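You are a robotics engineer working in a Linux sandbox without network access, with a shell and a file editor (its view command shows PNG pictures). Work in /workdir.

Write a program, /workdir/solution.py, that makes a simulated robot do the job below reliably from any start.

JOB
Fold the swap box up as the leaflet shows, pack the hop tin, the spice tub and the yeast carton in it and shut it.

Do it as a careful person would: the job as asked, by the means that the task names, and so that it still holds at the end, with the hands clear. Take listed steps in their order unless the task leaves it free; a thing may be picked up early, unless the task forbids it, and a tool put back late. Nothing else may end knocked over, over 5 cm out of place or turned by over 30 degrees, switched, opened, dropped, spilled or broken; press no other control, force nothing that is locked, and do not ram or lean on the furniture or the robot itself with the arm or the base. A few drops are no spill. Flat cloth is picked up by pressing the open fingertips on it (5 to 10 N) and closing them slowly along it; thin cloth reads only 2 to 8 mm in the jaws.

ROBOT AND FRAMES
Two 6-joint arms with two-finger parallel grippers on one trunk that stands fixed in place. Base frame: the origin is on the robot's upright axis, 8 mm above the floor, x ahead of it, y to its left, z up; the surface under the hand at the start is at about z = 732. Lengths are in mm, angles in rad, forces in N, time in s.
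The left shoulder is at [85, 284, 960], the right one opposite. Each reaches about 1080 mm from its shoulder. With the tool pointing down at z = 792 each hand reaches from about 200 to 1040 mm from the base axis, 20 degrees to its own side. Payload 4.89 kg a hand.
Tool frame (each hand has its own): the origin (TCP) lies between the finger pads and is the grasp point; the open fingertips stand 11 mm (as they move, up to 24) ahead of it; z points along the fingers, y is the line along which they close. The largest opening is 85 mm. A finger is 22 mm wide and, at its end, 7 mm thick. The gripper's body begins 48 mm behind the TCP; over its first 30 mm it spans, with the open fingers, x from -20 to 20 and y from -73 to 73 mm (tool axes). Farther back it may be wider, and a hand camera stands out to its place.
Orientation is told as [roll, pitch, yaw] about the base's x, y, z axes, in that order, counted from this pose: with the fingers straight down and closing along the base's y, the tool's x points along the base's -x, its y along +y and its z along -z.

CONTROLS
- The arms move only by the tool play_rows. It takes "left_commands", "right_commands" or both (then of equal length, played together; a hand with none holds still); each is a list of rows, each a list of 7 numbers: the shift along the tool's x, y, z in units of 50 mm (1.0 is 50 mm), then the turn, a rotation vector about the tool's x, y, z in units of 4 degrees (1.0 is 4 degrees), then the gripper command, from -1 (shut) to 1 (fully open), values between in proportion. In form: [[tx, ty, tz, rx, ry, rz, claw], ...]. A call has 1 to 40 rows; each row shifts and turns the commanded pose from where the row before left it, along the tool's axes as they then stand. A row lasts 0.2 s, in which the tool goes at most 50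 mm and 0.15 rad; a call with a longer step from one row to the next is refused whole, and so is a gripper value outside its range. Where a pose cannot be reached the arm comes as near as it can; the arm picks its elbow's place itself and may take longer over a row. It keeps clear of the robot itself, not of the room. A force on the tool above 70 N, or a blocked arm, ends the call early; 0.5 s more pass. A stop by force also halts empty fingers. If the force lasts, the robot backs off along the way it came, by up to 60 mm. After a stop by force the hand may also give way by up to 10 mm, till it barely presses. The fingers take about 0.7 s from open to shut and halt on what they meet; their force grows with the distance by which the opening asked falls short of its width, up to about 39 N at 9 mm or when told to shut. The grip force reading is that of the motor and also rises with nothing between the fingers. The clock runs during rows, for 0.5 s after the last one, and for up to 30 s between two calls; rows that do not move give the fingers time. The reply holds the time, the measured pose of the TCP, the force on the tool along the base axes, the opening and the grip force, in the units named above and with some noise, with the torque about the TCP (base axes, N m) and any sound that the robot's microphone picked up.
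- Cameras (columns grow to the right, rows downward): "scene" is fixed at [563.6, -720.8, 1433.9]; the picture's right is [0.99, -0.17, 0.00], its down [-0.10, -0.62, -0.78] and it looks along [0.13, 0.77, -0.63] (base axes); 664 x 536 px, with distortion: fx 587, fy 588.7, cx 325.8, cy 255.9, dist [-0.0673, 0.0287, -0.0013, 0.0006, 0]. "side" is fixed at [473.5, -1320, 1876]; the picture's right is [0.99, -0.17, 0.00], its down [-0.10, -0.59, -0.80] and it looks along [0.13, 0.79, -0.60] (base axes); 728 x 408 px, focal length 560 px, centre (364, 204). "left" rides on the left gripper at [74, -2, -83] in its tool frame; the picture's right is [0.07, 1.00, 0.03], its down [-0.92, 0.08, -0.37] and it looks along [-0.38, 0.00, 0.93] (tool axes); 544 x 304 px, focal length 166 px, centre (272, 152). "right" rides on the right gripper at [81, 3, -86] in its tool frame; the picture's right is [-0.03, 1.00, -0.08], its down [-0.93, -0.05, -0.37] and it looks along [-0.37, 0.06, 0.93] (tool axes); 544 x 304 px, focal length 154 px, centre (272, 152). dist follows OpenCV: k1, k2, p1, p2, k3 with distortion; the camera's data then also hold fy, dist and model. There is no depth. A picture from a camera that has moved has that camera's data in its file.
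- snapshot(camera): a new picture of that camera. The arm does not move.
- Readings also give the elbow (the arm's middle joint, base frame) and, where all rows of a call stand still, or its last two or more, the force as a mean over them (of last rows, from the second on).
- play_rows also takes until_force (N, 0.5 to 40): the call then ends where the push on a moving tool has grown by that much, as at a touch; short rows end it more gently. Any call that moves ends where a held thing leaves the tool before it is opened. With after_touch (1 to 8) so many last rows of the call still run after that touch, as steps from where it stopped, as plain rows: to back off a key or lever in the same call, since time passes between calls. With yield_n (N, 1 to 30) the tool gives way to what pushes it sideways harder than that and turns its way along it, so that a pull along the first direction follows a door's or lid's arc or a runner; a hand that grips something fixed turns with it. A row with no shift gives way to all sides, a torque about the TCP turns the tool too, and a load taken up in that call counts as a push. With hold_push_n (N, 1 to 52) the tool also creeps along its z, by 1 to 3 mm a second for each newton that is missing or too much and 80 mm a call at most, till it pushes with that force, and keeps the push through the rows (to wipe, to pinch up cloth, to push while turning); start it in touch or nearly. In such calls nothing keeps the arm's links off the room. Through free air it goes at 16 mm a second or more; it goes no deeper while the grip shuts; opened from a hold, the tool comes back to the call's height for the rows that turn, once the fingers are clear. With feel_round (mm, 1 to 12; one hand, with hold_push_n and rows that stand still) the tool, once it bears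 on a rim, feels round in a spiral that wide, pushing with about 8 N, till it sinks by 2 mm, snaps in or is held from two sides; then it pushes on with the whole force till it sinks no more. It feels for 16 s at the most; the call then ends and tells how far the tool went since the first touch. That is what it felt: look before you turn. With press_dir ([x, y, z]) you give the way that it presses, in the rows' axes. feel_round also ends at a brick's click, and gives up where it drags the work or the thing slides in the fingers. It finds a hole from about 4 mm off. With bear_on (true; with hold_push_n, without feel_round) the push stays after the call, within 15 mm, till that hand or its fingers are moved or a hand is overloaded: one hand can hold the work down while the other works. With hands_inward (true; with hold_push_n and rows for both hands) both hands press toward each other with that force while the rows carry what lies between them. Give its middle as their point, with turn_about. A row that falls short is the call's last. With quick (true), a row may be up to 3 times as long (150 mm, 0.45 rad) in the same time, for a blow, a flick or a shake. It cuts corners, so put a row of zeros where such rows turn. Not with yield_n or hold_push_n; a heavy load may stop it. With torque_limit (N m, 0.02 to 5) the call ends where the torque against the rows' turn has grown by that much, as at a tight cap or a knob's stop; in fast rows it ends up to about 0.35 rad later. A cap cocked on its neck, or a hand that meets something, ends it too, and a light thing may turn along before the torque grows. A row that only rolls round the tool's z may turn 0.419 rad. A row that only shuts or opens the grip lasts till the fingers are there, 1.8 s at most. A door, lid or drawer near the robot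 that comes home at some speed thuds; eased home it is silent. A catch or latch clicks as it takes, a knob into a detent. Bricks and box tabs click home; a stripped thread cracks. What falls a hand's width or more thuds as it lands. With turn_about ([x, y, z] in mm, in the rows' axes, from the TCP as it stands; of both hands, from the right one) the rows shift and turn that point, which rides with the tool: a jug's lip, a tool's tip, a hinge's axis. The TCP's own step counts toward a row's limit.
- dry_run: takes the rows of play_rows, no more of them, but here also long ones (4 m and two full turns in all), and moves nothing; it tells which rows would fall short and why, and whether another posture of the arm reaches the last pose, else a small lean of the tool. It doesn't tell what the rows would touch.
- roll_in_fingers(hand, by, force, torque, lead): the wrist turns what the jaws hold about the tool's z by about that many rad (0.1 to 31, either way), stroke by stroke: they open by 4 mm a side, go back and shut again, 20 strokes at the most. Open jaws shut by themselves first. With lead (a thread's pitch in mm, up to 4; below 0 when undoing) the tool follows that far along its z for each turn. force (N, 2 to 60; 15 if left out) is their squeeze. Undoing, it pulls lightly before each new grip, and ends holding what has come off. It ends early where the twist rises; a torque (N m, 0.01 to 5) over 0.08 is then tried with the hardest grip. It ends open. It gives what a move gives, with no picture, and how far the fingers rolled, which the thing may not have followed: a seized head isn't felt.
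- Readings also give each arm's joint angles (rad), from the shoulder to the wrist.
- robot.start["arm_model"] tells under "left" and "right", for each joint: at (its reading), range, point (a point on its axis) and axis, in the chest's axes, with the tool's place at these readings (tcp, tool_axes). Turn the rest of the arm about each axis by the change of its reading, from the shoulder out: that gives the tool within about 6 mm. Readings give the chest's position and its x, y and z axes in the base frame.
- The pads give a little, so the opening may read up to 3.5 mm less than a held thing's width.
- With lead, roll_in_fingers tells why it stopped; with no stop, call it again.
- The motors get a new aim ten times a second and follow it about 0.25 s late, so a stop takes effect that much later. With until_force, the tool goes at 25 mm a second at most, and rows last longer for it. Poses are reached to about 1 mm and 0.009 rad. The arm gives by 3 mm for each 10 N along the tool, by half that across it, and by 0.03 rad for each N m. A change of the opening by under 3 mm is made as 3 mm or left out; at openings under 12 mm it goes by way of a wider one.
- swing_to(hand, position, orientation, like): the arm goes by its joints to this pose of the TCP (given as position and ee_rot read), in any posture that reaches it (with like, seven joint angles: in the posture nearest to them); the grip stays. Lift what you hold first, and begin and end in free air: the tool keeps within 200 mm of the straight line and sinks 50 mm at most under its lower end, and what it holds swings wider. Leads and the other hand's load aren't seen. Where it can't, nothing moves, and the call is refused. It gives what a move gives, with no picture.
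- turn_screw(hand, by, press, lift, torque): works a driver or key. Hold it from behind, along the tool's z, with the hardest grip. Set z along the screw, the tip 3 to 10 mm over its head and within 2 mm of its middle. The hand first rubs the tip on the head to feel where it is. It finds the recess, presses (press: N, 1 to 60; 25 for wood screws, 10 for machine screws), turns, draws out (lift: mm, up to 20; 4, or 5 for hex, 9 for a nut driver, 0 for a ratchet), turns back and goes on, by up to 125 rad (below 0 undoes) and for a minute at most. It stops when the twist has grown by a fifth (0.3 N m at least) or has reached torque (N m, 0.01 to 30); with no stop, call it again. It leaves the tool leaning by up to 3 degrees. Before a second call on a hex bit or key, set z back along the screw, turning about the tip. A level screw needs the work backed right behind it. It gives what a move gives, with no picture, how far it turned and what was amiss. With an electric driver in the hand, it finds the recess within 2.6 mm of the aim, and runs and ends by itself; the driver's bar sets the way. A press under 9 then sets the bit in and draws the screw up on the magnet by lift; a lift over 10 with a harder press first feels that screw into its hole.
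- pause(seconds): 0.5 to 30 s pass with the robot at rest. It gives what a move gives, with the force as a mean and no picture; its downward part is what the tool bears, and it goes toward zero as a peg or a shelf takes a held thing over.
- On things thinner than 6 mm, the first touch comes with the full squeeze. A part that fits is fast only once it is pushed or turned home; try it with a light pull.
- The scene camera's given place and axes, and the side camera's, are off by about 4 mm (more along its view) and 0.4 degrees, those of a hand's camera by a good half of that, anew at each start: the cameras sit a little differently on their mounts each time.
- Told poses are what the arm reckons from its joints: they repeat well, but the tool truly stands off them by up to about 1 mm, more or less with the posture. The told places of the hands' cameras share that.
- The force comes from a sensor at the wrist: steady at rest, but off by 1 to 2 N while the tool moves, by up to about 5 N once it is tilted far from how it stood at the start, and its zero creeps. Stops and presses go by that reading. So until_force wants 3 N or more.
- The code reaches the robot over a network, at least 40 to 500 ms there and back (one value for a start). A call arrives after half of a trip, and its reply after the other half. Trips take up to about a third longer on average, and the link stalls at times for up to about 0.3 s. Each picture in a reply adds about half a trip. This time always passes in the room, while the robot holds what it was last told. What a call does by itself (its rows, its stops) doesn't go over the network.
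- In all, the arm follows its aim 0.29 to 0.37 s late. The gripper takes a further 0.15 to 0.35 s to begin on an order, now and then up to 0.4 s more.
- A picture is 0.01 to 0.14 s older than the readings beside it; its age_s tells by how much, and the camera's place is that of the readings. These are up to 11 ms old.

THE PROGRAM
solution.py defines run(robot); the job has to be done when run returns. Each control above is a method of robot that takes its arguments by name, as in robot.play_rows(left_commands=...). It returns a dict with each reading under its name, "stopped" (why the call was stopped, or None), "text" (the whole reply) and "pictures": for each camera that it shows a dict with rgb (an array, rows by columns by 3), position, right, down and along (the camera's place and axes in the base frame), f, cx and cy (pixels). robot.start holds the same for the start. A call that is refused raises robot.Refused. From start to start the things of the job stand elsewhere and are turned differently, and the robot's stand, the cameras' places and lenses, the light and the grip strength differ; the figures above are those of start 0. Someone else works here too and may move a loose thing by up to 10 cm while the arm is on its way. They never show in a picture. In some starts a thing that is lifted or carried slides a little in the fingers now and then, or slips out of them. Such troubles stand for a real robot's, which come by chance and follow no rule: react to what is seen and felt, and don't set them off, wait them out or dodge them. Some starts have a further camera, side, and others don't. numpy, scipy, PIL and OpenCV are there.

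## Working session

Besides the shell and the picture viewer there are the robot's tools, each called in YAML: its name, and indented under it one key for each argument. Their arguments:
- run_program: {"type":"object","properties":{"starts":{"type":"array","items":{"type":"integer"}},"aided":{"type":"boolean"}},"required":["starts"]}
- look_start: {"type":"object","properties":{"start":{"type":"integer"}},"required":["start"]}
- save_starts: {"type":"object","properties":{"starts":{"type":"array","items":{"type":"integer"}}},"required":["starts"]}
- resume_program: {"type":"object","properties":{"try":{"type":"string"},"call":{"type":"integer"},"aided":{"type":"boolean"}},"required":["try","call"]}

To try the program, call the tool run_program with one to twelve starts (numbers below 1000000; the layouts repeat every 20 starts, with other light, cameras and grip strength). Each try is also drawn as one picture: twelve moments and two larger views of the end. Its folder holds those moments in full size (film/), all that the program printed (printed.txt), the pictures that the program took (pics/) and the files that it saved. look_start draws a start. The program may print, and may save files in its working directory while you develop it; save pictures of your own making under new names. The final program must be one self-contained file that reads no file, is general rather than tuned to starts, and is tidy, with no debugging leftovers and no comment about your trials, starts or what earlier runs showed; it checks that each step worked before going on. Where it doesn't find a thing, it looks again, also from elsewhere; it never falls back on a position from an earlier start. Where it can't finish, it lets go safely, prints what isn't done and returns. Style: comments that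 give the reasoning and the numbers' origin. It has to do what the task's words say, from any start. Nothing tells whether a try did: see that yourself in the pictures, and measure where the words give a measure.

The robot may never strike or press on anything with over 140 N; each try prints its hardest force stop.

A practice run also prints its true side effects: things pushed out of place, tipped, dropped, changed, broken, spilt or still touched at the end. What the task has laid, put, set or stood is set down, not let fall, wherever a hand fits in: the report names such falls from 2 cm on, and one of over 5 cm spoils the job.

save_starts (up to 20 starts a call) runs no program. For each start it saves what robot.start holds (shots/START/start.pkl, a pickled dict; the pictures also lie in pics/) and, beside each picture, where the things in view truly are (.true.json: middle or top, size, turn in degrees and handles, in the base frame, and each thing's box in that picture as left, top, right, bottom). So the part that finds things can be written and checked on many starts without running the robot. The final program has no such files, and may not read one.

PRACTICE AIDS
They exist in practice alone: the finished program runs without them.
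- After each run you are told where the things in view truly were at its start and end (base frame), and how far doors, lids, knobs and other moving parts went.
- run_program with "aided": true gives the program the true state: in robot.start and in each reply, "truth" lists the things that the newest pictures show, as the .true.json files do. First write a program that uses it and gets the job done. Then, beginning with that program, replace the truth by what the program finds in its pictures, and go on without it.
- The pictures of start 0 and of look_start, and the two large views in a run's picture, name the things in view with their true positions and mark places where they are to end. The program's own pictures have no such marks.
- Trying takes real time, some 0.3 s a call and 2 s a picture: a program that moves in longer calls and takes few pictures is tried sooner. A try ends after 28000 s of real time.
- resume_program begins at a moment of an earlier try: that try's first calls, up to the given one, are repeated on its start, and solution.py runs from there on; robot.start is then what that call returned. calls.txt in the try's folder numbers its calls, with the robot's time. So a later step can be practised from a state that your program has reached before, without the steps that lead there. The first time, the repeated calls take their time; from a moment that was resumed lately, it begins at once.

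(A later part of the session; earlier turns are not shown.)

```bash
cd /workdir && wc -l new/*.py && cat new/g_pack.py
```

```text
  185 new/a_rig.py
  104 new/b_box.py
  202 new/c_see.py
  209 new/d_table.py
  132 new/e_work.py
  254 new/f_fold.py
  274 new/g_pack.py
  104 new/y_dev.py
 1464 total


# ---------------------------------------------------------------- making room and packing

GRIP_HEIGHT = 10.0  # fingertips above what the item stands on: they take its upper half
LOOK_HEIGHT = 62.0  # just above the box's walls
# The round ones stand side by side and the carton behind them, all clear of where wings and flap come down.
# The jaws close along the box: at y = -11 a knuckle just clears the front wall, and for the carton one
# finger goes between the round ones and the other between the back ears.
PLACES = {"hop tin": (-40, -11, 0), "spice tub": (40, -11, 0), "yeast carton": (0, 45, 0)}


def hand_spheres(w):
    """The hand as spheres (toward the camera, along the jaws, above the fingertips, radius)."""
    jaws = [(0, side * y, z, r) for side in (1, -1)
            for y, z, r in ((w / 2 + 3, 8, 12), (w / 2 + 5, 28, 12), (w / 2 + 18, 55, 20), (52, 82, 22))]
    return np.array(jaws + [(0, 0, z, 42) for z in (120, 160, 200)] + [(-40, 0, 118, 22), (80, 0, 116, 28)], float)


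class Job(Folding):
    """Clearing the place to fold in, and handling the items."""

    def reaches_box(self, name, h, R):
        """Whether a hand gets over the item's place with this grip. A tilt that helps far out is a hindrance there."""
        R = with_yaw(R, yaw_of(self.box.tool()))
        return posture(h, self.box.to_base(PLACES[name]) + UP * 100, R).stretch < STRETCHED

    def best_grip(self, name):
        """The hand and the tool axes that leave hand and forearm the most room; the carton is taken across its width."""
        item = self.table.items[name]
        others = [item_outline(np.r_[o.xy, 2 * item_radius(n, o)], self.table.z)
                  for n, o in self.table.items.items() if n != name]
        things = np.concatenate([self.box.rims()[0], *others])
        spheres = hand_spheres(item.width + 22)

        def merit(h, yaw, tilt):
            way = self.over(item.xy, GRIP_HEIGHT, pointing_down(yaw, tilt), item.width)
            centres = vec(*item.xy, self.table.z + GRIP_HEIGHT) + spheres[:, :3] * (1, 1, -1) @ way.R.T
            gaps = np.minimum(np.linalg.norm(centres[:, None] - things, axis=-1).min(1),
                              lookup(self.table.tall, centres[:, :2]) - 10)
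            room = min((gaps - spheres[:, 3]).min(), 20) + min(self.table.arm_room(h, way.p, way.R), 10)
            arm = posture(h, way.p + UP * LOOK_HEIGHT, way.R)
            strain = max(arm.stretch - STRETCHED, 0) + max(200 - arm.stretch, 0)
            strain += max(abs(yaw - arm.bearing) - 160, 0)  # the wrist rolls 175 degrees either way
            return room + 15 * self.reaches_box(name, h, way.R) - 10 * strain - 0.02 * (abs(yaw) + arm.stretch) - 0.3 * tilt

        yaws = range(-150, 151, 15) if item.yaw is None else (wrap(item.yaw), wrap(item.yaw + 180))
        h, yaw, tilt = max(product(HANDS, yaws, (0, 13, 25)), key=lambda grip: merit(*grip))
        return h, pointing_down(yaw, tilt)

    def spot(self, h, name, within):
        """The item as this hand's camera sees it within some distance of its last place, or None."""
        view, last = self.views([h])[0], self.table.items[name]
        region = (np.linalg.norm(GRID - last.xy, axis=-1) < within) & (self.table.tall > 5)
        backdrop = view.backdrop()
        seen = self.table.sightings(view, backdrop, name, region)
        if not seen:  # glare can hide the colour, but not the shape
            seen = [fit_item(view, backdrop, name, last.xy, self.table.z)]
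        item, share = max(seen, key=lambda s: s[1])
        return item if share > 0.5 else None

    def search(self, h, name):
        """Look for a lost item from high up, from several places."""
        last = self.table.items[name].xy
        for shift, within in (((0, 0), 160), ((-60, 120), 250), ((60, -120), 400), ((-150, 0), 1500)):
            reach = last + shift - SHOULDER[h]
            distance = np.linalg.norm(reach)
            self.travel(h, SHOULDER[h] + reach * np.clip(distance, 330, 800) / distance, ALOFT, DOWN, 85)
            item = self.spot(h, name, within)
            if item:
                return item
        raise Setback(f"can't find the {name}")

    def hover(self, name):
        """Get a hand close over the item. It may be moved meanwhile, so two looks in a row have to find it there."""
        still = 0
        for _ in range(10):
            item = self.table.items[name]
            if not still:
                h, R = self.best_grip(name)
                self.park(HANDS[h == "left"])
                self.travel(h, item.xy, LOOK_HEIGHT, R, 85)
                self.rig.tare(h)
            self.rig.wait(0.8)
            seen = self.spot(h, name, 130)
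            same = seen and np.linalg.norm(seen.xy - item.xy) < (2 if still else 8)
            still = still + 1 if same else 0
            self.table.items[name] = seen or self.search(h, name)
            if still == 2:
                return h, R if seen.yaw is None else yawed(wrap(seen.yaw - yaw_of(R), 180)) @ R
        raise Setback(f"the {name} does not keep still")

    def holding(self, h, force=2.5):
        return self.rig.opening(h) > max(self.rig.aim[h].w + 0.7, 5) and self.rig.last[h + "_grip_force"] > force

    def pick(self, name, h, R):
        """Take up the item that the hand hovers over."""
        item = self.table.items[name]
        at = partial(self.over, item.xy, R=R)
        wide = min(item.width + 22, 85)
        self.go(h, *[at(LOOK_HEIGHT, w=wide, step=10)] * 3)
        if self.rig.play({h: [at(GRIP_HEIGHT + 2, w=wide, step=5)]}, until_force=6):
            raise Setback(f"the hand was stopped on its way down to the {name}")
        # The jaws close in steps and stop at the first firm hold, which spares the carton.
        for w in np.arange(item.width + 1, item.width - 13, -3.2):
            self.go(h, *[at(GRIP_HEIGHT, w=w, step=5)] * 3)
            if self.holding(h, 7):
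                return
        raise Setback(f"the {name} is not in the fingers")

    def set_down(self, name, h, route, yaw, floor):
        """Carry the item low along the route and lower it till it stands on what lies `floor` above the table."""
        item, (_, grip, w, _) = self.table.items[name], self.rig.aim[h]
        height, R = floor + GRIP_HEIGHT + ITEM_HEIGHT + 10, with_yaw(grip, yaw)
        try:
            for xy in route:
                self.travel(h, xy, height, R, w, 25)
                if not self.holding(h):
                    raise Setback(f"the {name} slipped out of the fingers")
        except Setback:
            if self.holding(h):  # it is let go where it stood, not on a wall or the lid
                self.travel(h, item.xy, height, grip, w, 25)
            raise
        finally:
            self.table.items[name] = item._replace(xy=self.rig.tip(h)[:2], yaw=item.yaw and yaw_of(self.rig.aim[h].R))
        width = self.rig.opening(h)
        self.rig.play({h: [self.over(route[-1], floor + GRIP_HEIGHT - 5, R, w, 4)]}, until_force=4)
        self.go(h, *[self.rig.aim[h]._replace(w=width + 8)] * 3)
        self.let_go(h, height=80)

    def set_aside(self, name, taken):
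        """Move an item to the nearest free place that is off the points taken and in easy reach."""
        h, R = self.hover(name)
        self.pick(name, h, R)
        places = GRID[::3, ::3].reshape(-1, 2)
        places = places[lookup(self.table.edge, places) > 60]
        room = [np.linalg.norm(places[:, None] - taken[::3], axis=-1).min(1) - 95, lookup(self.table.tall, places) - 115]
        room += [np.linalg.norm(places - o.xy, axis=1) - 110 for n, o in self.table.items.items() if n != name]
        tcp = level(places, self.table.z + 25)
        for axes in (R, DOWN):  # as it is held now, and as it is best taken up again
            room += [3 * self.table.arm_room(h, tcp, axes) - 45, 220 - abs(posture(h, tcp, axes).stretch - 500)]
        cost = 20 * np.maximum(-np.min(room, 0), 0) + np.linalg.norm(places - self.table.items[name].xy, axis=1)
        self.set_down(name, h, [places[cost.argmin()]], yaw_of(R), 0)

    def pins(self, box, z, step=30.0):
        """Waypoints for a fingertip near each end of the flat blank."""
        return {h: [box.at((40, y, z), step=step)] for h, y in zip(self.box.hands, (-60, 250))}

    def over_blank(self):
        """Both hands low over the flat blank, once it is seen to lie where it was."""
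        for _ in range(4):
            for h, (way,) in self.pins(self.box, 0).items():
                self.travel(h, way.p[:2], 110, way.R, 0)
            views = self.views()
            guesses = self.box, find_blank(views, self.box.centre[2])[0]
            box, agreeing = max((fit_box(views, guess) for guess in guesses), key=lambda fit: fit[1])
            moved = np.linalg.norm(box.centre - self.box.centre)
            if agreeing >= 150:
                self.box = box
                if moved < 10:
                    return
        raise Setback("can't find the blank")

    def touch_blank(self):
        """Press on the blank with both hands. Their height then gives the table's better than the cameras do."""
        self.both(self.pins(self.box, 18))
        for h in HANDS:
            self.rig.tare(h)
        for h in HANDS:
            if not self.rig.play({h: self.pins(self.box, -15, 4)[h]}, until_force=5):
                raise Setback("the blank was not felt")
        self.both({h: [self.shifted(h, (0, 0, -6), 3)] for h in HANDS})
        z = np.mean([self.rig.tip(h)[2] for h in HANDS]) - HALF_CARD
        self.box, self.table.z = Box((*self.box.centre[:2], z), self.box.yaw), z - HALF_CARD

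    def slide_blank(self, goal):
        """Rubber on card grips better than card on table; still, the blank lags by about a sixth of the way."""
        for _ in range(7):
            if apart(self.box, goal) < 10:
                return
            self.touch_blank()
            goal = Box((*goal.centre[:2], self.box.centre[2]), goal.yaw)
            shares = np.linspace(0, 1, int(apart(self.box, goal) / 10) + 2)
            slide = [self.pins(between(self.box, goal, t), HALF_CARD - 6) for t in shares]
            self.both({h: [pins[h][0] for pins in slide] for h in HANDS})
            self.box = goal
            self.over_blank()
        raise Setback("the blank does not follow the fingers")

    def make_room(self):
        """Slide the blank to where both hands can work round it, once no item is in its way."""
        self.over_blank()
        self.touch_blank()
        self.let_go(*HANDS, height=20)
        for _ in range(len(ITEMS) + 2):
            goal, in_the_way, taken = choose_place(self.table, self.box)
            if not in_the_way:
                break
            self.set_aside(in_the_way[0], taken)
            self.over_blank()
        self.slide_blank(goal)
        # Seen with the wrists at three rolls, the blank's place and the cameras' errors can be told apart.
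        views = [v for roll in (-90, 0, 90) for v in self.look_down(roll)]
        box, agreeing = fit_box(views, self.box, calibrate=True)
        if agreeing < 600:
            raise Setback("the blank is not where it was")
        self.box = box

    def route(self, start, goal):
        """Low round the raised lid rather than high over it, if there is table under that way."""
        def over_lid(end):
            x, y, _ = self.box.from_base(level(np.linspace(start, end, 30), 0)).T
            return ((abs(x) < 115) & (y > 100) & (y < 310)).any()

        corners = spots(self.box, [(165, min(self.box.from_base(level(start, 0))[1], 350)), (165, 20)])
        if over_lid(goal) and not over_lid(corners[0]) and lookup(self.table.edge, corners).min() > 20:
            return [*corners, goal]
        return [goal]

    def pack(self, name):
        place = self.box.to_base(PLACES[name])
        h, R = self.hover(name)
        if np.linalg.norm(self.table.items[name].xy - place[:2]) < 8:  # it slipped out right over its place
            return
        if not self.reaches_box(name, h, R):
            self.set_aside(name, self.box.rims()[0][:, :2])
            h, R = self.hover(name)
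        self.pick(name, h, R)
        self.set_down(name, h, self.route(self.table.items[name].xy, place[:2]), yaw_of(self.box.tool()), 2 * HALF_CARD)
        if not self.views([h])[0].stands_out(place + UP * ITEM_HEIGHT):
            raise Setback(f"the {name} is not where it was set down")

    def shut(self):
        self.inspect({"back wall": 36, "lid": 4})
        self.lid()

    def steps(self):
        return [("find the box and the items", self.survey),
                ("make room round the blank", self.make_room),
                *[(f"fold up the {which} side", partial(self.side, which)) for which in ("near", "far")],
                *[(f"fold in the {end} ears", partial(self.ears, end)) for end in ("front", "back")],
                ("fold up the front wall", self.front_wall),
                ("roll the inner wall over", self.inner_wall),
                *[(f"fold up the {which} wing", partial(self.wing, which)) for which in ("near", "far")],
                ("fold up the flap", self.flap),
                ("fold up the back wall", self.back_wall),
                *[(f"pack the {name}", partial(self.pack, name)) for name in ITEMS],
                ("shut the lid", self.shut)]

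    def back_off(self):
        """Lower what a hand still holds till it stands, open the jaws on it, and lift both hands clear."""
        if self.box:
            for h in filter(self.holding, HANDS):
                self.rig.play({h: [self.shifted(h, (0, 0, -self.tip(h)[2]), 5)]}, until_force=4)
                self.rig.play({h: [self.rig.aim[h]._replace(w=self.rig.opening(h) + 10)] * 3}, snaps=2)
            self.rig.play({h: self.lifted(h, self.box.centre[2] + 150) for h in HANDS}, snaps=2)


def run(robot):
    job = Job(robot)
    steps = job.steps()
    for i, (text, step) in enumerate(steps):
        for _ in range(4):
            try:
                step()
                break
            except (Setback, robot.Refused) as why:
                print(f"{text}: {why}")
                job.back_off()
        else:
            print("Not done:", ", ".join(text for text, _ in steps[i:]))
            return
    job.back_off()
    print("The box is folded, packed and shut.")
```

```bash
cd /workdir && cat new/a_rig.py new/e_work.py
```

```text
"""Fold the swap box as its leaflet shows, pack the three items in it and shut it.

The order is the leaflet's: sides, ears, front wall, inner wall, wings and flap, back wall, lid; the items
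go in before the lid comes down. One hand holds the card down while the other folds. After each step the
hand cameras measure where the box stands and how far it is folded, and a step that fell short is repeated.
Lengths are in mm, angles in degrees, forces in N.
"""
import re
from collections import namedtuple
from functools import partial
from itertools import product

import cv2
import numpy as np
from scipy import ndimage, optimize
from scipy.spatial.transform import Rotation

HANDS = ("left", "right")
SHOULDER = {"left": np.array([60.0, 420.0]), "right": np.array([60.0, -420.0])}  # the arms' upright first axes
UP = np.array([0.0, 0.0, 1.0])
DOWN = np.diag([-1.0, 1.0, -1.0])  # the tool's axes at roll = pitch = yaw = 0


class Setback(Exception):
    """A step did not work; the text says what was seen or felt."""


def vec(*a):
    return np.array(a, float)


def cs(degrees):
    return vec(np.cos(np.radians(degrees)), np.sin(np.radians(degrees)))


def angle_of(v):
    return np.degrees(np.arctan2(v[1], v[0]))


def wrap(degrees, period=360):
    return (degrees + period / 2) % period - period / 2


def turn(rotvec):
    return Rotation.from_rotvec(rotvec).as_matrix()


def yawed(degrees):
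    return turn(UP * np.radians(degrees))


def turn_between(R, Q):
    return Rotation.from_matrix(R.T @ Q).as_rotvec()


def level(xy, z):
    """Points of a level plane."""
    xy = np.asarray(xy, float)
    return np.concatenate([xy, np.full(xy.shape[:-1] + (1,), z)], -1)


# ---------------------------------------------------------------- the arms

# A waypoint: TCP, tool axes, jaw opening, and the longest step (mm a row) on the way to it.
Way = namedtuple("Way", "p R w step")


def ahead(w):
    """How far the fingertips stand ahead of the TCP: they swing on 57.5 mm links, 24.3 mm when shut."""
    return np.sqrt(57.5 ** 2 - (w / 2 - 5.7) ** 2) - 32.9


def pointing_down(yaw=0.0, tilt=0.0):
    """Tool axes with the jaws closing level and the wrist leant `tilt` away from the camera's side."""
    return yawed(yaw) @ turn(vec(0, np.radians(tilt), 0)) @ DOWN


def yaw_of(R):
    return wrap(angle_of(R[:, 1]) - 90)


def with_yaw(R, yaw):
    return yawed(yaw - yaw_of(R)) @ R


# How an arm stands: its bearing, the distance from shoulder to wrist (817 mm when straight), and the
# middles of spheres that cover the lower end of the forearm.
Posture = namedtuple("Posture", "bearing stretch forearm")
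FOREARM = 62.0  # the spheres' radius
STRETCHED = 795.0  # as far as the elbow's range allows, less a margin


def posture(h, tcp, R):
    """For one TCP or many; the lengths are the arm model's. The forearm ends 127 mm to the outer side of the hand."""
    side, wrist = np.sign(SHOULDER[h][1]), tcp - 242 * R[:, 2]
    x, y, _ = (wrist - (*SHOULDER[h], 0)).T
    bearing = angle_of((x, y)) + side * np.degrees(np.arcsin(134 / np.hypot(x, y).clip(134)))
    forward = level(cs(bearing).T, 0)
    outward = side * np.cross(UP, forward)
    link = side * np.cross(R[:, 2], outward)
    wrist = wrist - 100 * link / np.linalg.norm(link, axis=-1, keepdims=True)
    span = wrist - (*SHOULDER[h], 960)
    forearm = [wrist + a * outward - b * (forward - UP / 4) for a, b in ((70, 0), (135, 0), (127, 70), (127, 140))]
    return Posture(bearing, np.hypot((span * forward).sum(-1), span[..., 2]), np.stack(forearm, -2))


def within_reach(h, way):
    """The waypoint, drawn toward the shoulder as far as need be: high up, the arm reaches 60 mm less far."""
    inward = level(SHOULDER[h] - way.p[:2], 0)
    places = way.p + np.arange(0, 101, 5)[:, None] * inward / np.linalg.norm(inward)
    return way._replace(p=places[np.argmin(posture(h, places, way.R).stretch.clip(STRETCHED))])


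class Rig:
    """Both arms. Rows are steps from the commanded pose, so that pose is tracked here as `aim`."""

    def __init__(self, robot):
        self.robot, self.last = robot, robot.start
        self.aim = {h: Way(*self.pose(h), self.opening(h), 30) for h in HANDS}
        self.zero = {h: np.zeros(3) for h in HANDS}
        self.clicks = 0

    def pose(self, h):
        return vec(*self.last[h + "_position"]), Rotation.from_euler("xyz", self.last[h + "_ee_rot"]).as_matrix() @ DOWN

    def opening(self, h):
        return self.last[h + "_opening"]

    def tip(self, h):
        p, R = self.pose(h)
        return p + R[:, 2] * ahead(self.opening(h))

    def force(self, h):
        return vec(*self.last[h + "_force"]) - self.zero[h]

    def tare(self, h):
        """In free air: take up the arm's last millimetre of error and the force sensor's creep."""
        p, R = self.pose(h)
        within_noise = np.linalg.norm(turn_between(R, self.aim[h].R)) < 0.012
        self.aim[h] = self.aim[h]._replace(p=p, R=self.aim[h].R if within_noise else R)
        self.zero[h] = vec(*self.last[h + "_force"])

    def steps(self, h, ways):
        """The waypoints cut into steps that each fit into one row."""
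        a, out = self.aim[h], []
        for b in ways:
            rotvec = turn_between(a.R, b.R)
            n = int(np.ceil(max(np.linalg.norm(b.p - a.p) / b.step, np.linalg.norm(rotvec) / 0.14, 1)))
            out += [b._replace(p=a.p + (b.p - a.p) * t, R=a.R @ turn(rotvec * t)) for t in np.arange(1, n + 1) / n]
            a = b
        return out

    def rows(self, h, steps):
        return [[float(x) for x in (*(a.R.T @ (b.p - a.p) / 50), *(turn_between(a.R, b.R) / np.radians(4)),
                                    np.clip(b.w / 42.5 - 1, -1, 1))] for a, b in zip([self.aim[h]] + steps, steps)]

    def play(self, paths, snaps=0, **options):
        """Play {hand: waypoints}. Returns why the robot did not get to the end, or None.

        Card that snaps away between the jaws counts as a held thing that left them, and stops both hands.
        The move goes on after up to `snaps` such stops.
        """
        before = dict(self.aim)
        steps = {h: self.steps(h, ways) for h, ways in paths.items()}
        n = max(map(len, steps.values()))
        steps = {h: s + s[-1:] * (n - len(s)) for h, s in steps.items()}
        for i in range(0, n, 40):
            part = {h: s[i:i + 40] for h, s in steps.items()}
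            self.last = self.robot.play_rows(**{h + "_commands": self.rows(h, s) for h, s in part.items()}, **options)
            stopped, text = self.last["stopped"], self.last["text"]
            self.clicks += text.count("click")
            self.aim.update({h: s[-1] for h, s in part.items()})
            # A stop sets the commanded pose of both hands to where they are; so does falling short, for one hand.
            reset = [h for h in HANDS if stopped or h + " hand out of reach" in text]
            self.aim.update({h: Way(*self.pose(h), self.aim[h].w, 30) for h in reset})
            snap = re.search(r"row (\d+).*left the tool", stopped or "")
            if snap and snaps:
                rest = {h: s[min(i + int(snap[1]), n) - 1:] for h, s in steps.items()}
                return self.play({h: rest.get(h, [before[h]._replace(step=8)]) for h in HANDS}, snaps - 1)
            if reset:
                return stopped or "out of reach"
        return None

    def wait(self, seconds):
        self.last = self.robot.pause(seconds=seconds)


# ---------------------------------------------------------------- what all steps share

STIFFNESS = vec(3.2, 3.2, 2.5)  # N/mm of arm and fingers together, across the tool and along it
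ALOFT = BOTTLE + 40  # fingertips this high above the table pass over everything


class Work:
    """The arms, what is known of the box and the table, and small moves in the box's frame."""

    def __init__(self, robot):
        self.rig = Rig(robot)
        self.cameras = {h: Camera() for h in HANDS}
        self.box = self.table = None

    def views(self, hands=HANDS):
        return [View(self.cameras[h], self.rig.robot.snapshot(camera=h)["pictures"][h]) for h in hands]

    def both(self, paths):
        stopped = self.rig.play(paths, snaps=4)
        if stopped:
            raise Setback(stopped)

    def go(self, h, *ways):
        self.both({h: ways})

    def tip(self, h):
        return self.box.from_base(self.rig.tip(h))

    def force(self, h):
        return self.rig.force(h) @ self.box.axes

    def shifted(self, h, by, step=30.0):
        aim = self.rig.aim[h]
        return aim._replace(p=aim.p + self.box.axes @ vec(*by), step=step)

    def press(self, h, want):
        """Shift the aim of a hand that is in touch till it feels this force."""
        for _ in range(4):
            error = self.force(h) - vec(*want)
            if np.linalg.norm(error) < 3.5:
                break
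            self.go(h, self.shifted(h, error / STIFFNESS, 6))

    def hold(self, h, y, lean, force):
        """Pin the card to the table with the shut fingertips, leaning away from the other hand."""
        self.go(h, self.box.at((0, y, 90), lean), self.box.at((0, y, 12), lean))
        self.rig.tare(h)
        self.go(h, self.box.at((0, y, -6), lean, step=4))
        self.press(h, force)

    def lifted(self, h, height):
        """The way up to a height in the base frame. The press comes off first, so that the card isn't dragged."""
        slack = self.rig.aim[h]._replace(p=self.rig.pose(h)[0], step=6)
        rise = max(height - self.rig.tip(h)[2], 0)
        return [slack, slack._replace(p=slack.p + UP * min(rise, 6)), slack._replace(p=slack.p + UP * rise, step=35)]

    def let_go(self, *hands, height=100.0):
        self.both({h: self.lifted(h, self.box.centre[2] + height) for h in hands})

    def look_down(self, roll=90.0, height=130.0):
        """Both hands over the ends of the box. Rolled outward, the pictures' long side spans its width."""
        front, rear = self.box.hands
        _, end, top = self.box.from_base(self.box.rims()[0]).max(0)
        height = max(height, top + 50)
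        self.both({h: self.lifted(h, self.box.centre[2] + height - 30) + [self.box.at((0, y, height), roll=r, step=40)] * 2
                   for h, y, r in ((front, -110, -roll), (rear, min(end + 25, 250), roll))})
        for h in HANDS:
            self.rig.tare(h)
        return self.views()

    def inspect(self, expected):
        """Let go and measure the box anew, above all the panels that are expected at new angles."""
        box, agreeing = fit_folded(self.look_down(), self.box.folded(expected), expected)
        if agreeing < 100:  # of 150 to 400 edge points in view
            self.box = find_pushed(self.look_down(height=ALOFT), self.box)
            box, agreeing = fit_folded(self.look_down(), self.box.folded(expected), expected)
        if agreeing < 100:
            raise Setback("the box is not where and as it should be")
        self.box = box

    def expect(self, name, least, most=115):
        if not least <= self.box.angles[name] <= most:
            raise Setback(f"the {name} stands at {self.box.angles[name]:.0f} degrees")

    def over(self, xy, height, R, w, step=40.0):
        """The waypoint with the fingertips at a height above the table."""
        return Way(vec(*xy, self.table.z + height) - R[:, 2] * ahead(w), R, w, step)

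    def travel(self, h, xy, height, R, w, step=40.0):
        """Up, across and down, no higher than the box and the tall things near the way call for."""
        start, aim = self.rig.tip(h), self.rig.aim[h]
        line = np.linspace(start[:2], xy, 30)
        rims = self.box.rims()[0]
        near = np.linalg.norm(rims[:, None, :2] - line, axis=-1).min(1) < 80
        clear = max(height, rims[near, 2].max(initial=0) - self.table.z + 35)
        if self.table.arm_room(h, level(line, self.table.z + clear), R).min() < 40:
            clear = max(clear, 110)  # the forearm's underside is 180 mm above the fingertips
        if lookup(self.table.tall, line).min() < 110:  # the camera stands out by 100 mm
            clear = max(clear, ALOFT)
        # The yaw changes by way of its mean, since the wrist can't roll through the half turn.
        halfway = with_yaw(R, (yaw_of(aim.R) + yaw_of(R)) / 2)
        middle = self.over(line.mean(0), (max(clear, start[2] - self.table.z) + clear) / 2, halfway, w, step)
        ways = self.lifted(h, self.table.z + clear)[-1], middle, self.over(xy, clear, R, w, step)
        self.go(h, *[within_reach(h, way) for way in self.rig.steps(h, ways)])
        self.go(h, *[self.over(xy, height, R, w, 30)] * 2)

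    def park(self, h):
        self.travel(h, SHOULDER[h] + (410, 0), ALOFT + 20, DOWN, self.rig.aim[h].w)

    def survey(self):
        """Find the blank, the items and the free table from above, from more places while something is missing."""
        camera_level = pointing_down(tilt=21)  # the cameras squint toward the fingers by that much
        self.rig.play({h: [aim._replace(p=vec(*aim.p[:2], 1150), w=0, step=45)] for h, aim in self.rig.aim.items()})
        views, missing = [], ["swap box"]
        for x, y in ((720, 230), (540, 520), (470, 200), (680, 480)):
            self.rig.play({h: [Way(vec(x, y * side, 1150), camera_level, 0, 45)] * 2 for h, side in zip(HANDS, (1, -1))})
            views += self.views()
            if len(views) < 4:
                continue
            box, contrast = find_blank(views, 735)  # the table is at about 732; the fit finds its height
            if contrast < 0.25:
                continue
            learn_colours(views, box)
            self.box, agreeing = fit_box(views, box, calibrate=True, height_within=30)
            if agreeing > 600:
                self.table = Table(views, self.box)
                missing = [name for name in ITEMS if name not in self.table.items]
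                if not missing:
                    return
        raise Setback("can't find the " + " or the ".join(missing))
```

```bash
cd /workdir && cat new/f_fold.py new/b_box.py
```

```text
# ---------------------------------------------------------------- folding

FINGER = 11.0  # half the width of a fingertip
WALL, LID, FLAP, WING = 53.0, 153.2, 45.0, 44.0  # lengths from the crease, as in the die cut
FRONT = 109.5  # front wall, wall top and inner wall together
SIGN = {"near": 1, "far": -1, "back": 1, "front": -1}


class Folding(Work):
    """The folds. A crease springs back to about 0.64 (bend - 14 degrees), so walls are bent far past upright."""

    def corner(self, name, d, z, lean=0.0, step=10.0, along=0.0):
        """Shut fingers with their narrow face toward a crease, its lower edge d outside the crease and z above it."""
        out = vec(*PANELS[name].out, 0)
        c, s = cs(lean)
        tip = vec(*PANELS[name].hinge, 0) + vec(0, along, 0) + out * (d + FINGER * c) + UP * (z - FINGER * s)
        return self.box.at(tip, lean * out[1], step=step, roll=90 * out[1])

    def press_on_edge(self, h, name, length, preload, along=0.0):
        """Set the fingertips on the table and aim them some way past a flat panel's edge: 3 N a millimetre."""
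        at = partial(self.corner, name, along=along)
        self.go(h, at(length + 7, 90, step=35), at(length + 7, 4, step=25))
        self.rig.tare(h)
        return [at(length + 2, -1.5, step=4), at(length - 1, -3, step=4), at(length - preload, -3, step=4)]

    def lift_edge(self, h, name, length, along=0.0):
        """Raise a flat panel by friction on its edge; of 40 degrees it keeps enough for a fingertip to get under it."""
        at, r = partial(self.corner, name, along=along), length - 8
        self.go(h, *self.press_on_edge(h, name, length, 8, along),
                *[at(r * c, (r + 2.5) * s - 1.7, step=6) for c, s in map(cs, range(0, 41, 5))])
        held = self.force(h)[:2] @ PANELS[name].out > 3
        self.go(h, at(length + 6, length * cs(40)[1] - 11), at(length + 6, 2, step=15))
        if not held:
            raise Setback(f"the finger slipped off the {name}")

    def pushing(self, name, length, angle, lean=0.0, along=0.0, step=10.0):
        """The finger against a panel at this angle: the edge rides on its face till upright, then its corner bears."""
        c, s = cs(angle)
        r = length - 13
        d, z = (length * c, max(length * s - 13, 0.5)) if angle < 90 else (r * c, r * s - HALF_CARD * c)
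        return self.corner(name, d + HALF_CARD * s, z, lean, step, along)

    def stand_up(self, h, name, length, bend, lift_at, push_at):
        """Lift a side or a wing and crease it so that it stays upright."""
        if self.box.angles.get(name, 0) < 8:
            self.lift_edge(h, name, length, lift_at)
        else:
            self.go(h, self.corner(name, length + 6, 90, step=35, along=push_at))
        at = partial(self.pushing, name, length, along=push_at)
        self.go(h, self.corner(name, length + 6, 2, step=20, along=push_at), *map(at, np.linspace(0, bend, 22)))
        self.rig.wait(6)  # the crease goes on setting for about that long
        self.go(h, *[at(a, step=15) for a in np.linspace(bend, 60, 8)])

    def side(self, which):
        front, rear = self.box.hands
        name, s = which + " side", SIGN[which]
        # The holding hand is in line with the push and braced against it, or the blank would turn.
        self.hold(rear, 15, 38, (-9 * s, 0, 50))
        self.go(front, self.box.at((150 * s, -70, 90)))
        self.stand_up(front, name, WALL, 158, 17, -20)
        self.inspect({name: 88, which + " front ear": -24, which + " back ear": -24})  # bending it splays the ears
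        self.expect(name, 82)

    def ear(self, h, sx, sy):
        """Sweep an ear in with the upright finger, low down so that the side isn't pushed over."""
        def at(angle, clear=0.0, z=18.0, step=12.0):
            c, s = cs(angle)
            along, normal = vec(-sx * s, sy * c, 0), vec(sx * c, sy * s, 0)
            off = HALF_CARD + clear + FINGER * abs(c) + 9 * abs(s)
            return self.box.at(vec(86.5 * sx, 78 * sy, z) + along * 42 + normal * off, step=step)

        self.go(h, at(0, 38, 90, 35), at(0, 38, step=30), *map(at, np.linspace(0, 150, 16)))
        self.rig.wait(4)
        self.go(h, *[at(a, step=20) for a in np.linspace(150, 55, 6)], at(55, z=90, step=30))

    def ears(self, end):
        front, rear = self.box.hands
        holder, folder = (rear, front) if end == "front" else (front, rear)
        self.hold(holder, -15 * SIGN[end], -38 * SIGN[end], (0, 0, 30))
        for which in ("far", "near"):
            self.ear(folder, SIGN[which], SIGN[end])
        # Ears that spring back draw the sides outward; those get a nudge upright.
        for which in ("near", "far"):
            at = partial(self.corner, which + " side", along=50 * SIGN[end])
            over = self.box.at((60 * SIGN[which], 110 * SIGN[end], 90), step=40)
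            self.go(folder, over, at(25, 90, step=40), at(25, 40, step=30), at(-1, 40), at(25, 40), at(25, 90, step=30), over)
        self.inspect({f"near {end} ear": 84, f"far {end} ear": 84, "near side": 88, "far side": 88})
        for which in ("near", "far"):
            self.expect(f"{which} {end} ear", 60)
            self.expect(which + " side", 82)

    def front_wall(self):
        """Three creases lie in a row here, and the first of them to give way takes nearly all the bend."""
        front, rear = self.box.hands
        at = partial(self.corner, "front wall")
        self.hold(rear, 25, 38, (0, 6, 45))
        if sum(self.box.angles.get(name, 0) for name in ("front wall", "wall top", "inner wall")) < 14:
            # Lifted by friction on this circle, the edge stays pressed on with about 10 N while the card curls up.
            self.go(front, *self.press_on_edge(front, "front wall", FRONT, 5),
                    *[at(d, z, step=3) for d, z in ((104, 5), (103, 12), (101.5, 20), (99, 28), (93, 39), (84, 50))])
            self.go(front, at(116, 45, step=15))
        # Leaning back, the finger is a ramp that pushes upward rather than inward: that loads the innermost crease.
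        self.go(front, at(118, 60, step=35), at(118, 2, step=20),
                *[at(*pose, 5) for pose in ((107, -1.5, 0), (104, 5, 5), (102, 12, 15), (99, 20, 25), (94, 28, 30))],
                *[at(*(98 - a / 9) * cs(a), min(30, 54 - 0.6 * a)) for a in range(24, 91, 6)])
        # Pushed close to it, the crease at the wall's top goes before the inner wall's. Its spring will draw the tabs down.
        self.go(front, at(8, WALL + 17), *[at(*(0, WALL) + 17 * cs(a), step=4) for a in range(90, 166, 15)])
        self.rig.wait(4)
        self.go(front, at(-10, WALL + 17), at(30, 62, step=15), at(100, 62, step=20))
        self.box = self.box.folded({"front wall": 48, "wall top": 32})
        self.inspect({"inner wall": 16, "wall top": 32, "front wall": 48})
        self.expect("front wall", 32)

    def inner_wall(self):
        front, rear = self.box.hands

        def at(y, z, lean, w, step=7.0):
            """The edge of the inner finger's pad at (y, z)."""
            return self.box.at((0, *vec(y, z) - w / 2 * cs(lean)), -lean, w, step)

        self.hold(rear, 55, 38, (0, 0, 40))
        self.go(front, at(-145, 125, 30, 52, 30), at(-140, 82, 45, 58, 20))
        self.rig.tare(front)
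        # The inner finger wipes the inner wall over, 45 mm from the wall's top, while the outer one backs the wall.
        self.go(front, at(-80, 82, 45, 58, 10), at(-49, 82, 40, 54),
                at(-39, 70, 26, 52), at(-36, 53, 12, 52), at(-39, 37, 4, 48))
        # Leaning inward, the jaws bear low on the inner wall, where its tabs rub over the floor.
        self.go(front, at(-46, 24, -4, 42, 5), at(-53, 17, -9, 37, 3), at(-59, 14, -12, 32, 2))
        self.go(front, *[self.box.at((0, -79, 18), 12, step=5)] * 2)
        # With a light grip they then slide down the doubled wall and drag the tabs into their slots.
        self.go(front, *[self.box.at((0, -80, 17), 13, 12, 5)] * 2)
        self.go(front, self.box.at((0, -80, -1), 13, 12, 1.5))
        self.go(front, *[self.box.at((0, -79, 6), 6, 30)] * 4)
        self.go(front, self.box.at((0, -78, 90), w=30))
        self.box = self.box.folded({"wall top": 75, "inner wall": 104})
        self.inspect({"front wall": 92})
        self.expect("front wall", 75)  # a wall that the tabs don't hold springs back to about 50
        self.go(front, self.box.at((0, -75, 90)), self.box.at((0, -75, 62)))
        self.rig.tare(front)
        self.go(front, self.box.at((0, -75, 46), step=3))
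        self.press(front, (*self.force(front)[:2], 30))  # the tabs click home at 10 to 20 N
        self.let_go(front)
        if not self.rig.clicks:
            raise Setback("the tabs did not click into their slots")
        self.box = self.box.folded({"front wall": 90, "wall top": 93, "inner wall": 86})

    def hold_lid(self, force):
        front, rear = self.box.hands
        self.both({front: [self.box.at((0, 170, 110), -38, step=40)], rear: [self.shifted(rear, (0, 95, 0))]})
        self.hold(front, 222, -38, force)

    def wing(self, which):
        rear, name, s = self.box.hands[1], which + " wing", SIGN[which]
        self.hold_lid((-9 * s, 0, 50))
        self.go(rear, self.box.at((140 * s, 305, 90)))
        self.stand_up(rear, name, WING, 164, 0, 25)
        self.inspect({name: 92})
        self.expect(name, 87)  # a wing that leans outward would land on the side

    def flap(self):
        """Only up to the right angle: its spring against the front wall is what keeps the lid shut."""
        rear = self.box.hands[1]
        self.hold_lid((0, -9, 50))
        if self.box.angles.get("flap", 0) < 8:
            self.lift_edge(rear, "flap", FLAP)
        self.go(rear, self.corner("flap", FLAP + 6, 2, step=25),
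                *[self.pushing("flap", FLAP, a, np.clip(a - 70, 0, 10)) for a in np.linspace(0, 90, 14)],
                self.corner("flap", FLAP + 5, 30, 10))
        self.inspect({"flap": 40})
        self.expect("flap", 30)

    def lid_slope(self):
        """How steeply the line from the floor's crease to the lid's end rises."""
        return self.box.angles["back wall"] + self.box.angles["lid"] * LID / (WALL + LID)

    def back_wall(self):
        """Raise lid and back wall as one by a finger under the flap; the crease at the floor takes the most."""
        front, rear = self.box.hands

        def at(angle, step=10.0):
            """Close to the flap's crease, and drawing in as the lid's crease gives, or the flap would slide off."""
            return self.corner("back wall", *(WALL + LID + 11.5 - angle / 18) * cs(angle + 3.5), 32 - angle / 6, step)

        self.hold(front, 0, -12, (0, 0, 35))
        self.go(rear, self.corner("flap", FLAP + 5, self.tip(rear)[2], 32, 30), self.corner("flap", FLAP + 5, 13.5, 32, 25),
                *map(at, np.linspace(0, 96, 14)))
        self.rig.wait(3)
        self.go(rear, *[at(a, 25) for a in range(85, 30, -10)], self.corner("back wall", 235, 130, 25, 25))
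        self.box = self.box.folded({"back wall": 36, "lid": 5})
        self.inspect({"back wall": 32})
        if self.lid_slope() < 22:
            raise Setback("the back wall does not stay up")

    def pin_front_wall(self):
        """Hold the box by the top of its wall, with the corner of a finger that leans out of the flap's way."""
        front, at = self.box.hands[0], partial(self.corner, "front wall")
        # That top is 7 mm wide and the cameras may be off by 4, so a nudge first sets the wall against the finger.
        self.go(front, at(20, 90, 5, 35), at(20, 24, 5, 25), at(8, 24, 5), *[at(-1, 24, 5, 3)] * 2)
        nudge = self.tip(front)[1] + FINGER + HALF_CARD - PANELS["front wall"].hinge[1]
        self.box = Box(self.box.to_base((0, nudge, 0)), self.box.yaw, self.box.angles)
        self.go(front, at(20, 24, 5), at(20, 100, 30, 25), at(-18, 100, 50, 25), at(-18, 78, 50, 15))
        self.rig.tare(front)
        self.go(front, at(-18, 62, 50, 4))
        if self.tip(front)[2] - FINGER * cs(50)[1] < WALL - 1:
            raise Setback("the finger slid off the front wall")
        self.go(front, self.shifted(front, (0, 0, (self.force(front)[2] - 25) / STIFFNESS[2]), 4))

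    def lid(self):
        front, rear = self.box.hands
        hinge, span = vec(81.5, WALL), 70.0

        def raising(angle):
            return self.corner("back wall", *(WALL + LID - 14) * cs(angle) + HALF_CARD * cs(angle - 90), 30 - angle / 7, 14)

        def on_lid(angle, r):
            return hinge + r * cs(90 + angle) + HALF_CARD * cs(angle)

        def astride(angle):
            """One fingertip behind the back wall, 9 mm under its top, and the other on the lid at this angle."""
            behind = hinge + (HALF_CARD, -9)
            lean = 90 - angle + np.degrees(np.arcsin((HALF_CARD - (behind - hinge) @ cs(angle)) / span))
            return self.box.at((0, *behind + span / 2 * cs(180 - lean)), lean, span, 4)

        def at_front(y, z, lean=0.0, step=5.0):
            return self.corner("front wall", -81.5 - y, z, lean, step)

        self.pin_front_wall()
        start = min(self.lid_slope() - 8, 85)
        outside = raising(start)._replace(step=30)
        outside = outside._replace(p=outside.p + self.box.axes @ vec(0, 45, 0))
        self.go(rear, outside._replace(p=vec(*outside.p[:2], self.rig.aim[rear].p[2])), outside,
                *map(raising, np.linspace(start, 90, 8)),
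                *[self.corner("back wall", *on_lid(a, r) - (hinge[0], 0), lean)
                  for a, r, lean in ((12, 135, 18), (22, 115, 25), (32, 90, 35), (45, 79, 45))])
        self.go(rear, self.box.at((0, *on_lid(45, 68)), 45), *[self.box.at((0, *on_lid(45, 68)), 45, span)] * 4,
                self.box.at((0, *on_lid(45, 27)), 45, span, 8), *map(astride, (45, 50, 55, 60)))
        # It then pushes the flap in by its edge, against the finger behind the box, till it hangs inside the wall.
        edge = [hinge + LID * cs(90 + 64) + FLAP * cs(90 + 64 + a) for a in range(40, 101, 10)]
        self.go(front, *self.lifted(front, self.rig.tip(front)[2] + 5), at_front(-118, 78, 50, 15), at_front(-112, 91, 0, 15))
        self.rig.tare(front)
        self.go(rear, astride(64))
        self.go(front, *[at_front(y - 0.5, z - 18) for y, z in edge])
        if self.force(front)[1] > -2:
            raise Setback("the flap was not felt")
        self.go(rear, *map(astride, range(66, 87, 2)))
        self.go(front, at_front(-95, 62))
        self.go(rear, *map(astride, range(88, 95, 2)))
        self.go(rear, self.shifted(rear, (0, 5, 3), 3))
        self.box = self.box.folded({"back wall": 88, "lid": 92, "flap": 88})
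        self.inspect({"lid": 92, "flap": 88})
        self.expect("lid", 85)
        self.expect("flap", 75)


# ---------------------------------------------------------------- the box

# The die cut in mm, in the box's frame with the blank flat. A panel hangs on its parent by a crease
# through `hinge`; `out` points from the crease into the panel. Folding angles are in degrees.
Panel = namedtuple("Panel", "parent hinge out outline")
HALF_CARD = 1.5


def band(half, y0, y1, far_half=None):
    return [(-half, y0), (half, y0), (far_half or half, y1), (-(far_half or half), y1)]


def die_cut():
    cut = {"floor": Panel(None, (0, 0), (0, 1), band(86.5, -81.5, 81.5)),
           "front wall": Panel("floor", (0, -81.5), (0, -1), band(86.5, -81.5, -134.5)),
           "wall top": Panel("front wall", (0, -134.5), (0, -1), band(82, -134.5, -141.4)),
           "inner wall": Panel("wall top", (0, -141.4), (0, -1), band(81, -141.4, -191, 79)),
           "back wall": Panel("floor", (0, 81.5), (0, 1), band(86.5, 81.5, 134.5)),
           "lid": Panel("back wall", (0, 134.5), (0, 1), band(82, 134.5, 287.7)),
           "flap": Panel("lid", (0, 287.7), (0, 1), band(77, 287.7, 333, 65))}
    for side, s in (("near", 1), ("far", -1)):
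        def add(name, parent, hinge, out, outline, sy=1):
            flip = vec(s, sy)
            cut[f"{side} {name}"] = Panel(parent, hinge * flip, out * flip, outline * flip)

        add("tab", "inner wall", (0, -191), (0, -1), [(30, -191), (62, -191), (62, -194), (30, -194)])
        add("side", "floor", (86.5, 0), (1, 0), [(86.5, -78), (139.5, -78), (139.5, 78), (86.5, 78)])
        for end, sy in (("front", -1), ("back", 1)):
            add(f"{end} ear", f"{side} side", (86.5, 78), (0, 1),
                [(88, 78), (138, 78), (138, 119), (127, 138.5), (88, 138.5)], sy)
        add("wing", "lid", (82, 220), (1, 0),
            [(82, 141), (102, 154), (117, 171), (126, 190), (126, 263), (82, 280)])
    return cut


PANELS = die_cut()


def rim_of(outline):
    """Points 4 mm apart round a panel's edge on both faces of the card, and the edge's direction at each."""
    points, along = [], []
    corners = np.array(outline, float)
    for a, b in zip(corners, np.roll(corners, -1, 0)):
        length = np.linalg.norm(b - a)
        for t in np.linspace(0, 1, int(length / 4) + 2):
            points += [(*(a + (b - a) * t), z) for z in (-HALF_CARD, HALF_CARD)]
            along += [(*(b - a) / length, 0)] * 2
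    return np.array(points), np.array(along)


RIMS = {name: rim_of(panel.outline) for name, panel in PANELS.items()}
RIM_OWNER = np.concatenate([[name] * len(points) for name, (points, _) in RIMS.items()])


class Box:
    """Where the box stands and how far it is folded.

    Its frame: origin in the middle of the floor's card, y toward the lid, x toward the robot, z up.
    The box is symmetric, so the frame may be a mirrored one: one set of moves serves either way round.
    """

    def __init__(self, centre, yaw, angles=()):
        self.centre, self.yaw, self.angles = vec(*centre), yaw, dict(angles)
        self.axes = yawed(yaw)
        self.mirrored = self.axes[0, 0] > 0
        if self.mirrored:
            self.axes[:, 0] *= -1
        self.hands = HANDS[::-1] if self.mirrored else HANDS  # the one at the front end, the one at the lid's

    def to_base(self, points):
        return self.centre + np.asarray(points, float) @ self.axes.T

    def from_base(self, points):
        return (points - self.centre) @ self.axes

    def folded(self, angles):
        return Box(self.centre, self.yaw, {**self.angles, **angles})

    def rims(self):
        """The edge points of all panels and the edges' directions, in the base frame."""
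        place, points, along = {None: (self.axes, self.centre)}, [], []
        for name, panel in PANELS.items():
            R, t = place[panel.parent]
            if self.angles.get(name):
                hinge = vec(*panel.hinge, 0)
                bend = turn(vec(panel.out[1], -panel.out[0], 0) * np.radians(self.angles[name]))
                R, t = R @ bend, t + R @ (hinge - bend @ hinge)
            place[name] = R, t
            points.append(RIMS[name][0] @ R.T + t)
            along.append(RIMS[name][1] @ R.T)
        return np.concatenate(points), np.concatenate(along)

    def tool(self, lean=0.0, roll=0.0):
        """Tool axes: camera `roll` degrees from the box's x toward its y, wrist leant `lean` toward y."""
        tilt = turn(vec(-np.radians(lean), 0, 0))
        x, z = self.axes @ tilt @ vec(*cs(roll), 0), self.axes @ tilt @ -UP
        return np.array([x, np.cross(z, x), z]).T

    def at(self, tip, lean=0.0, w=0.0, step=30.0, roll=0.0):
        """The waypoint that puts the middle of the fingertips at `tip`."""
        R = self.tool(lean, roll)
        return Way(self.to_base(tip) - R[:, 2] * ahead(w), R, w, step)
```

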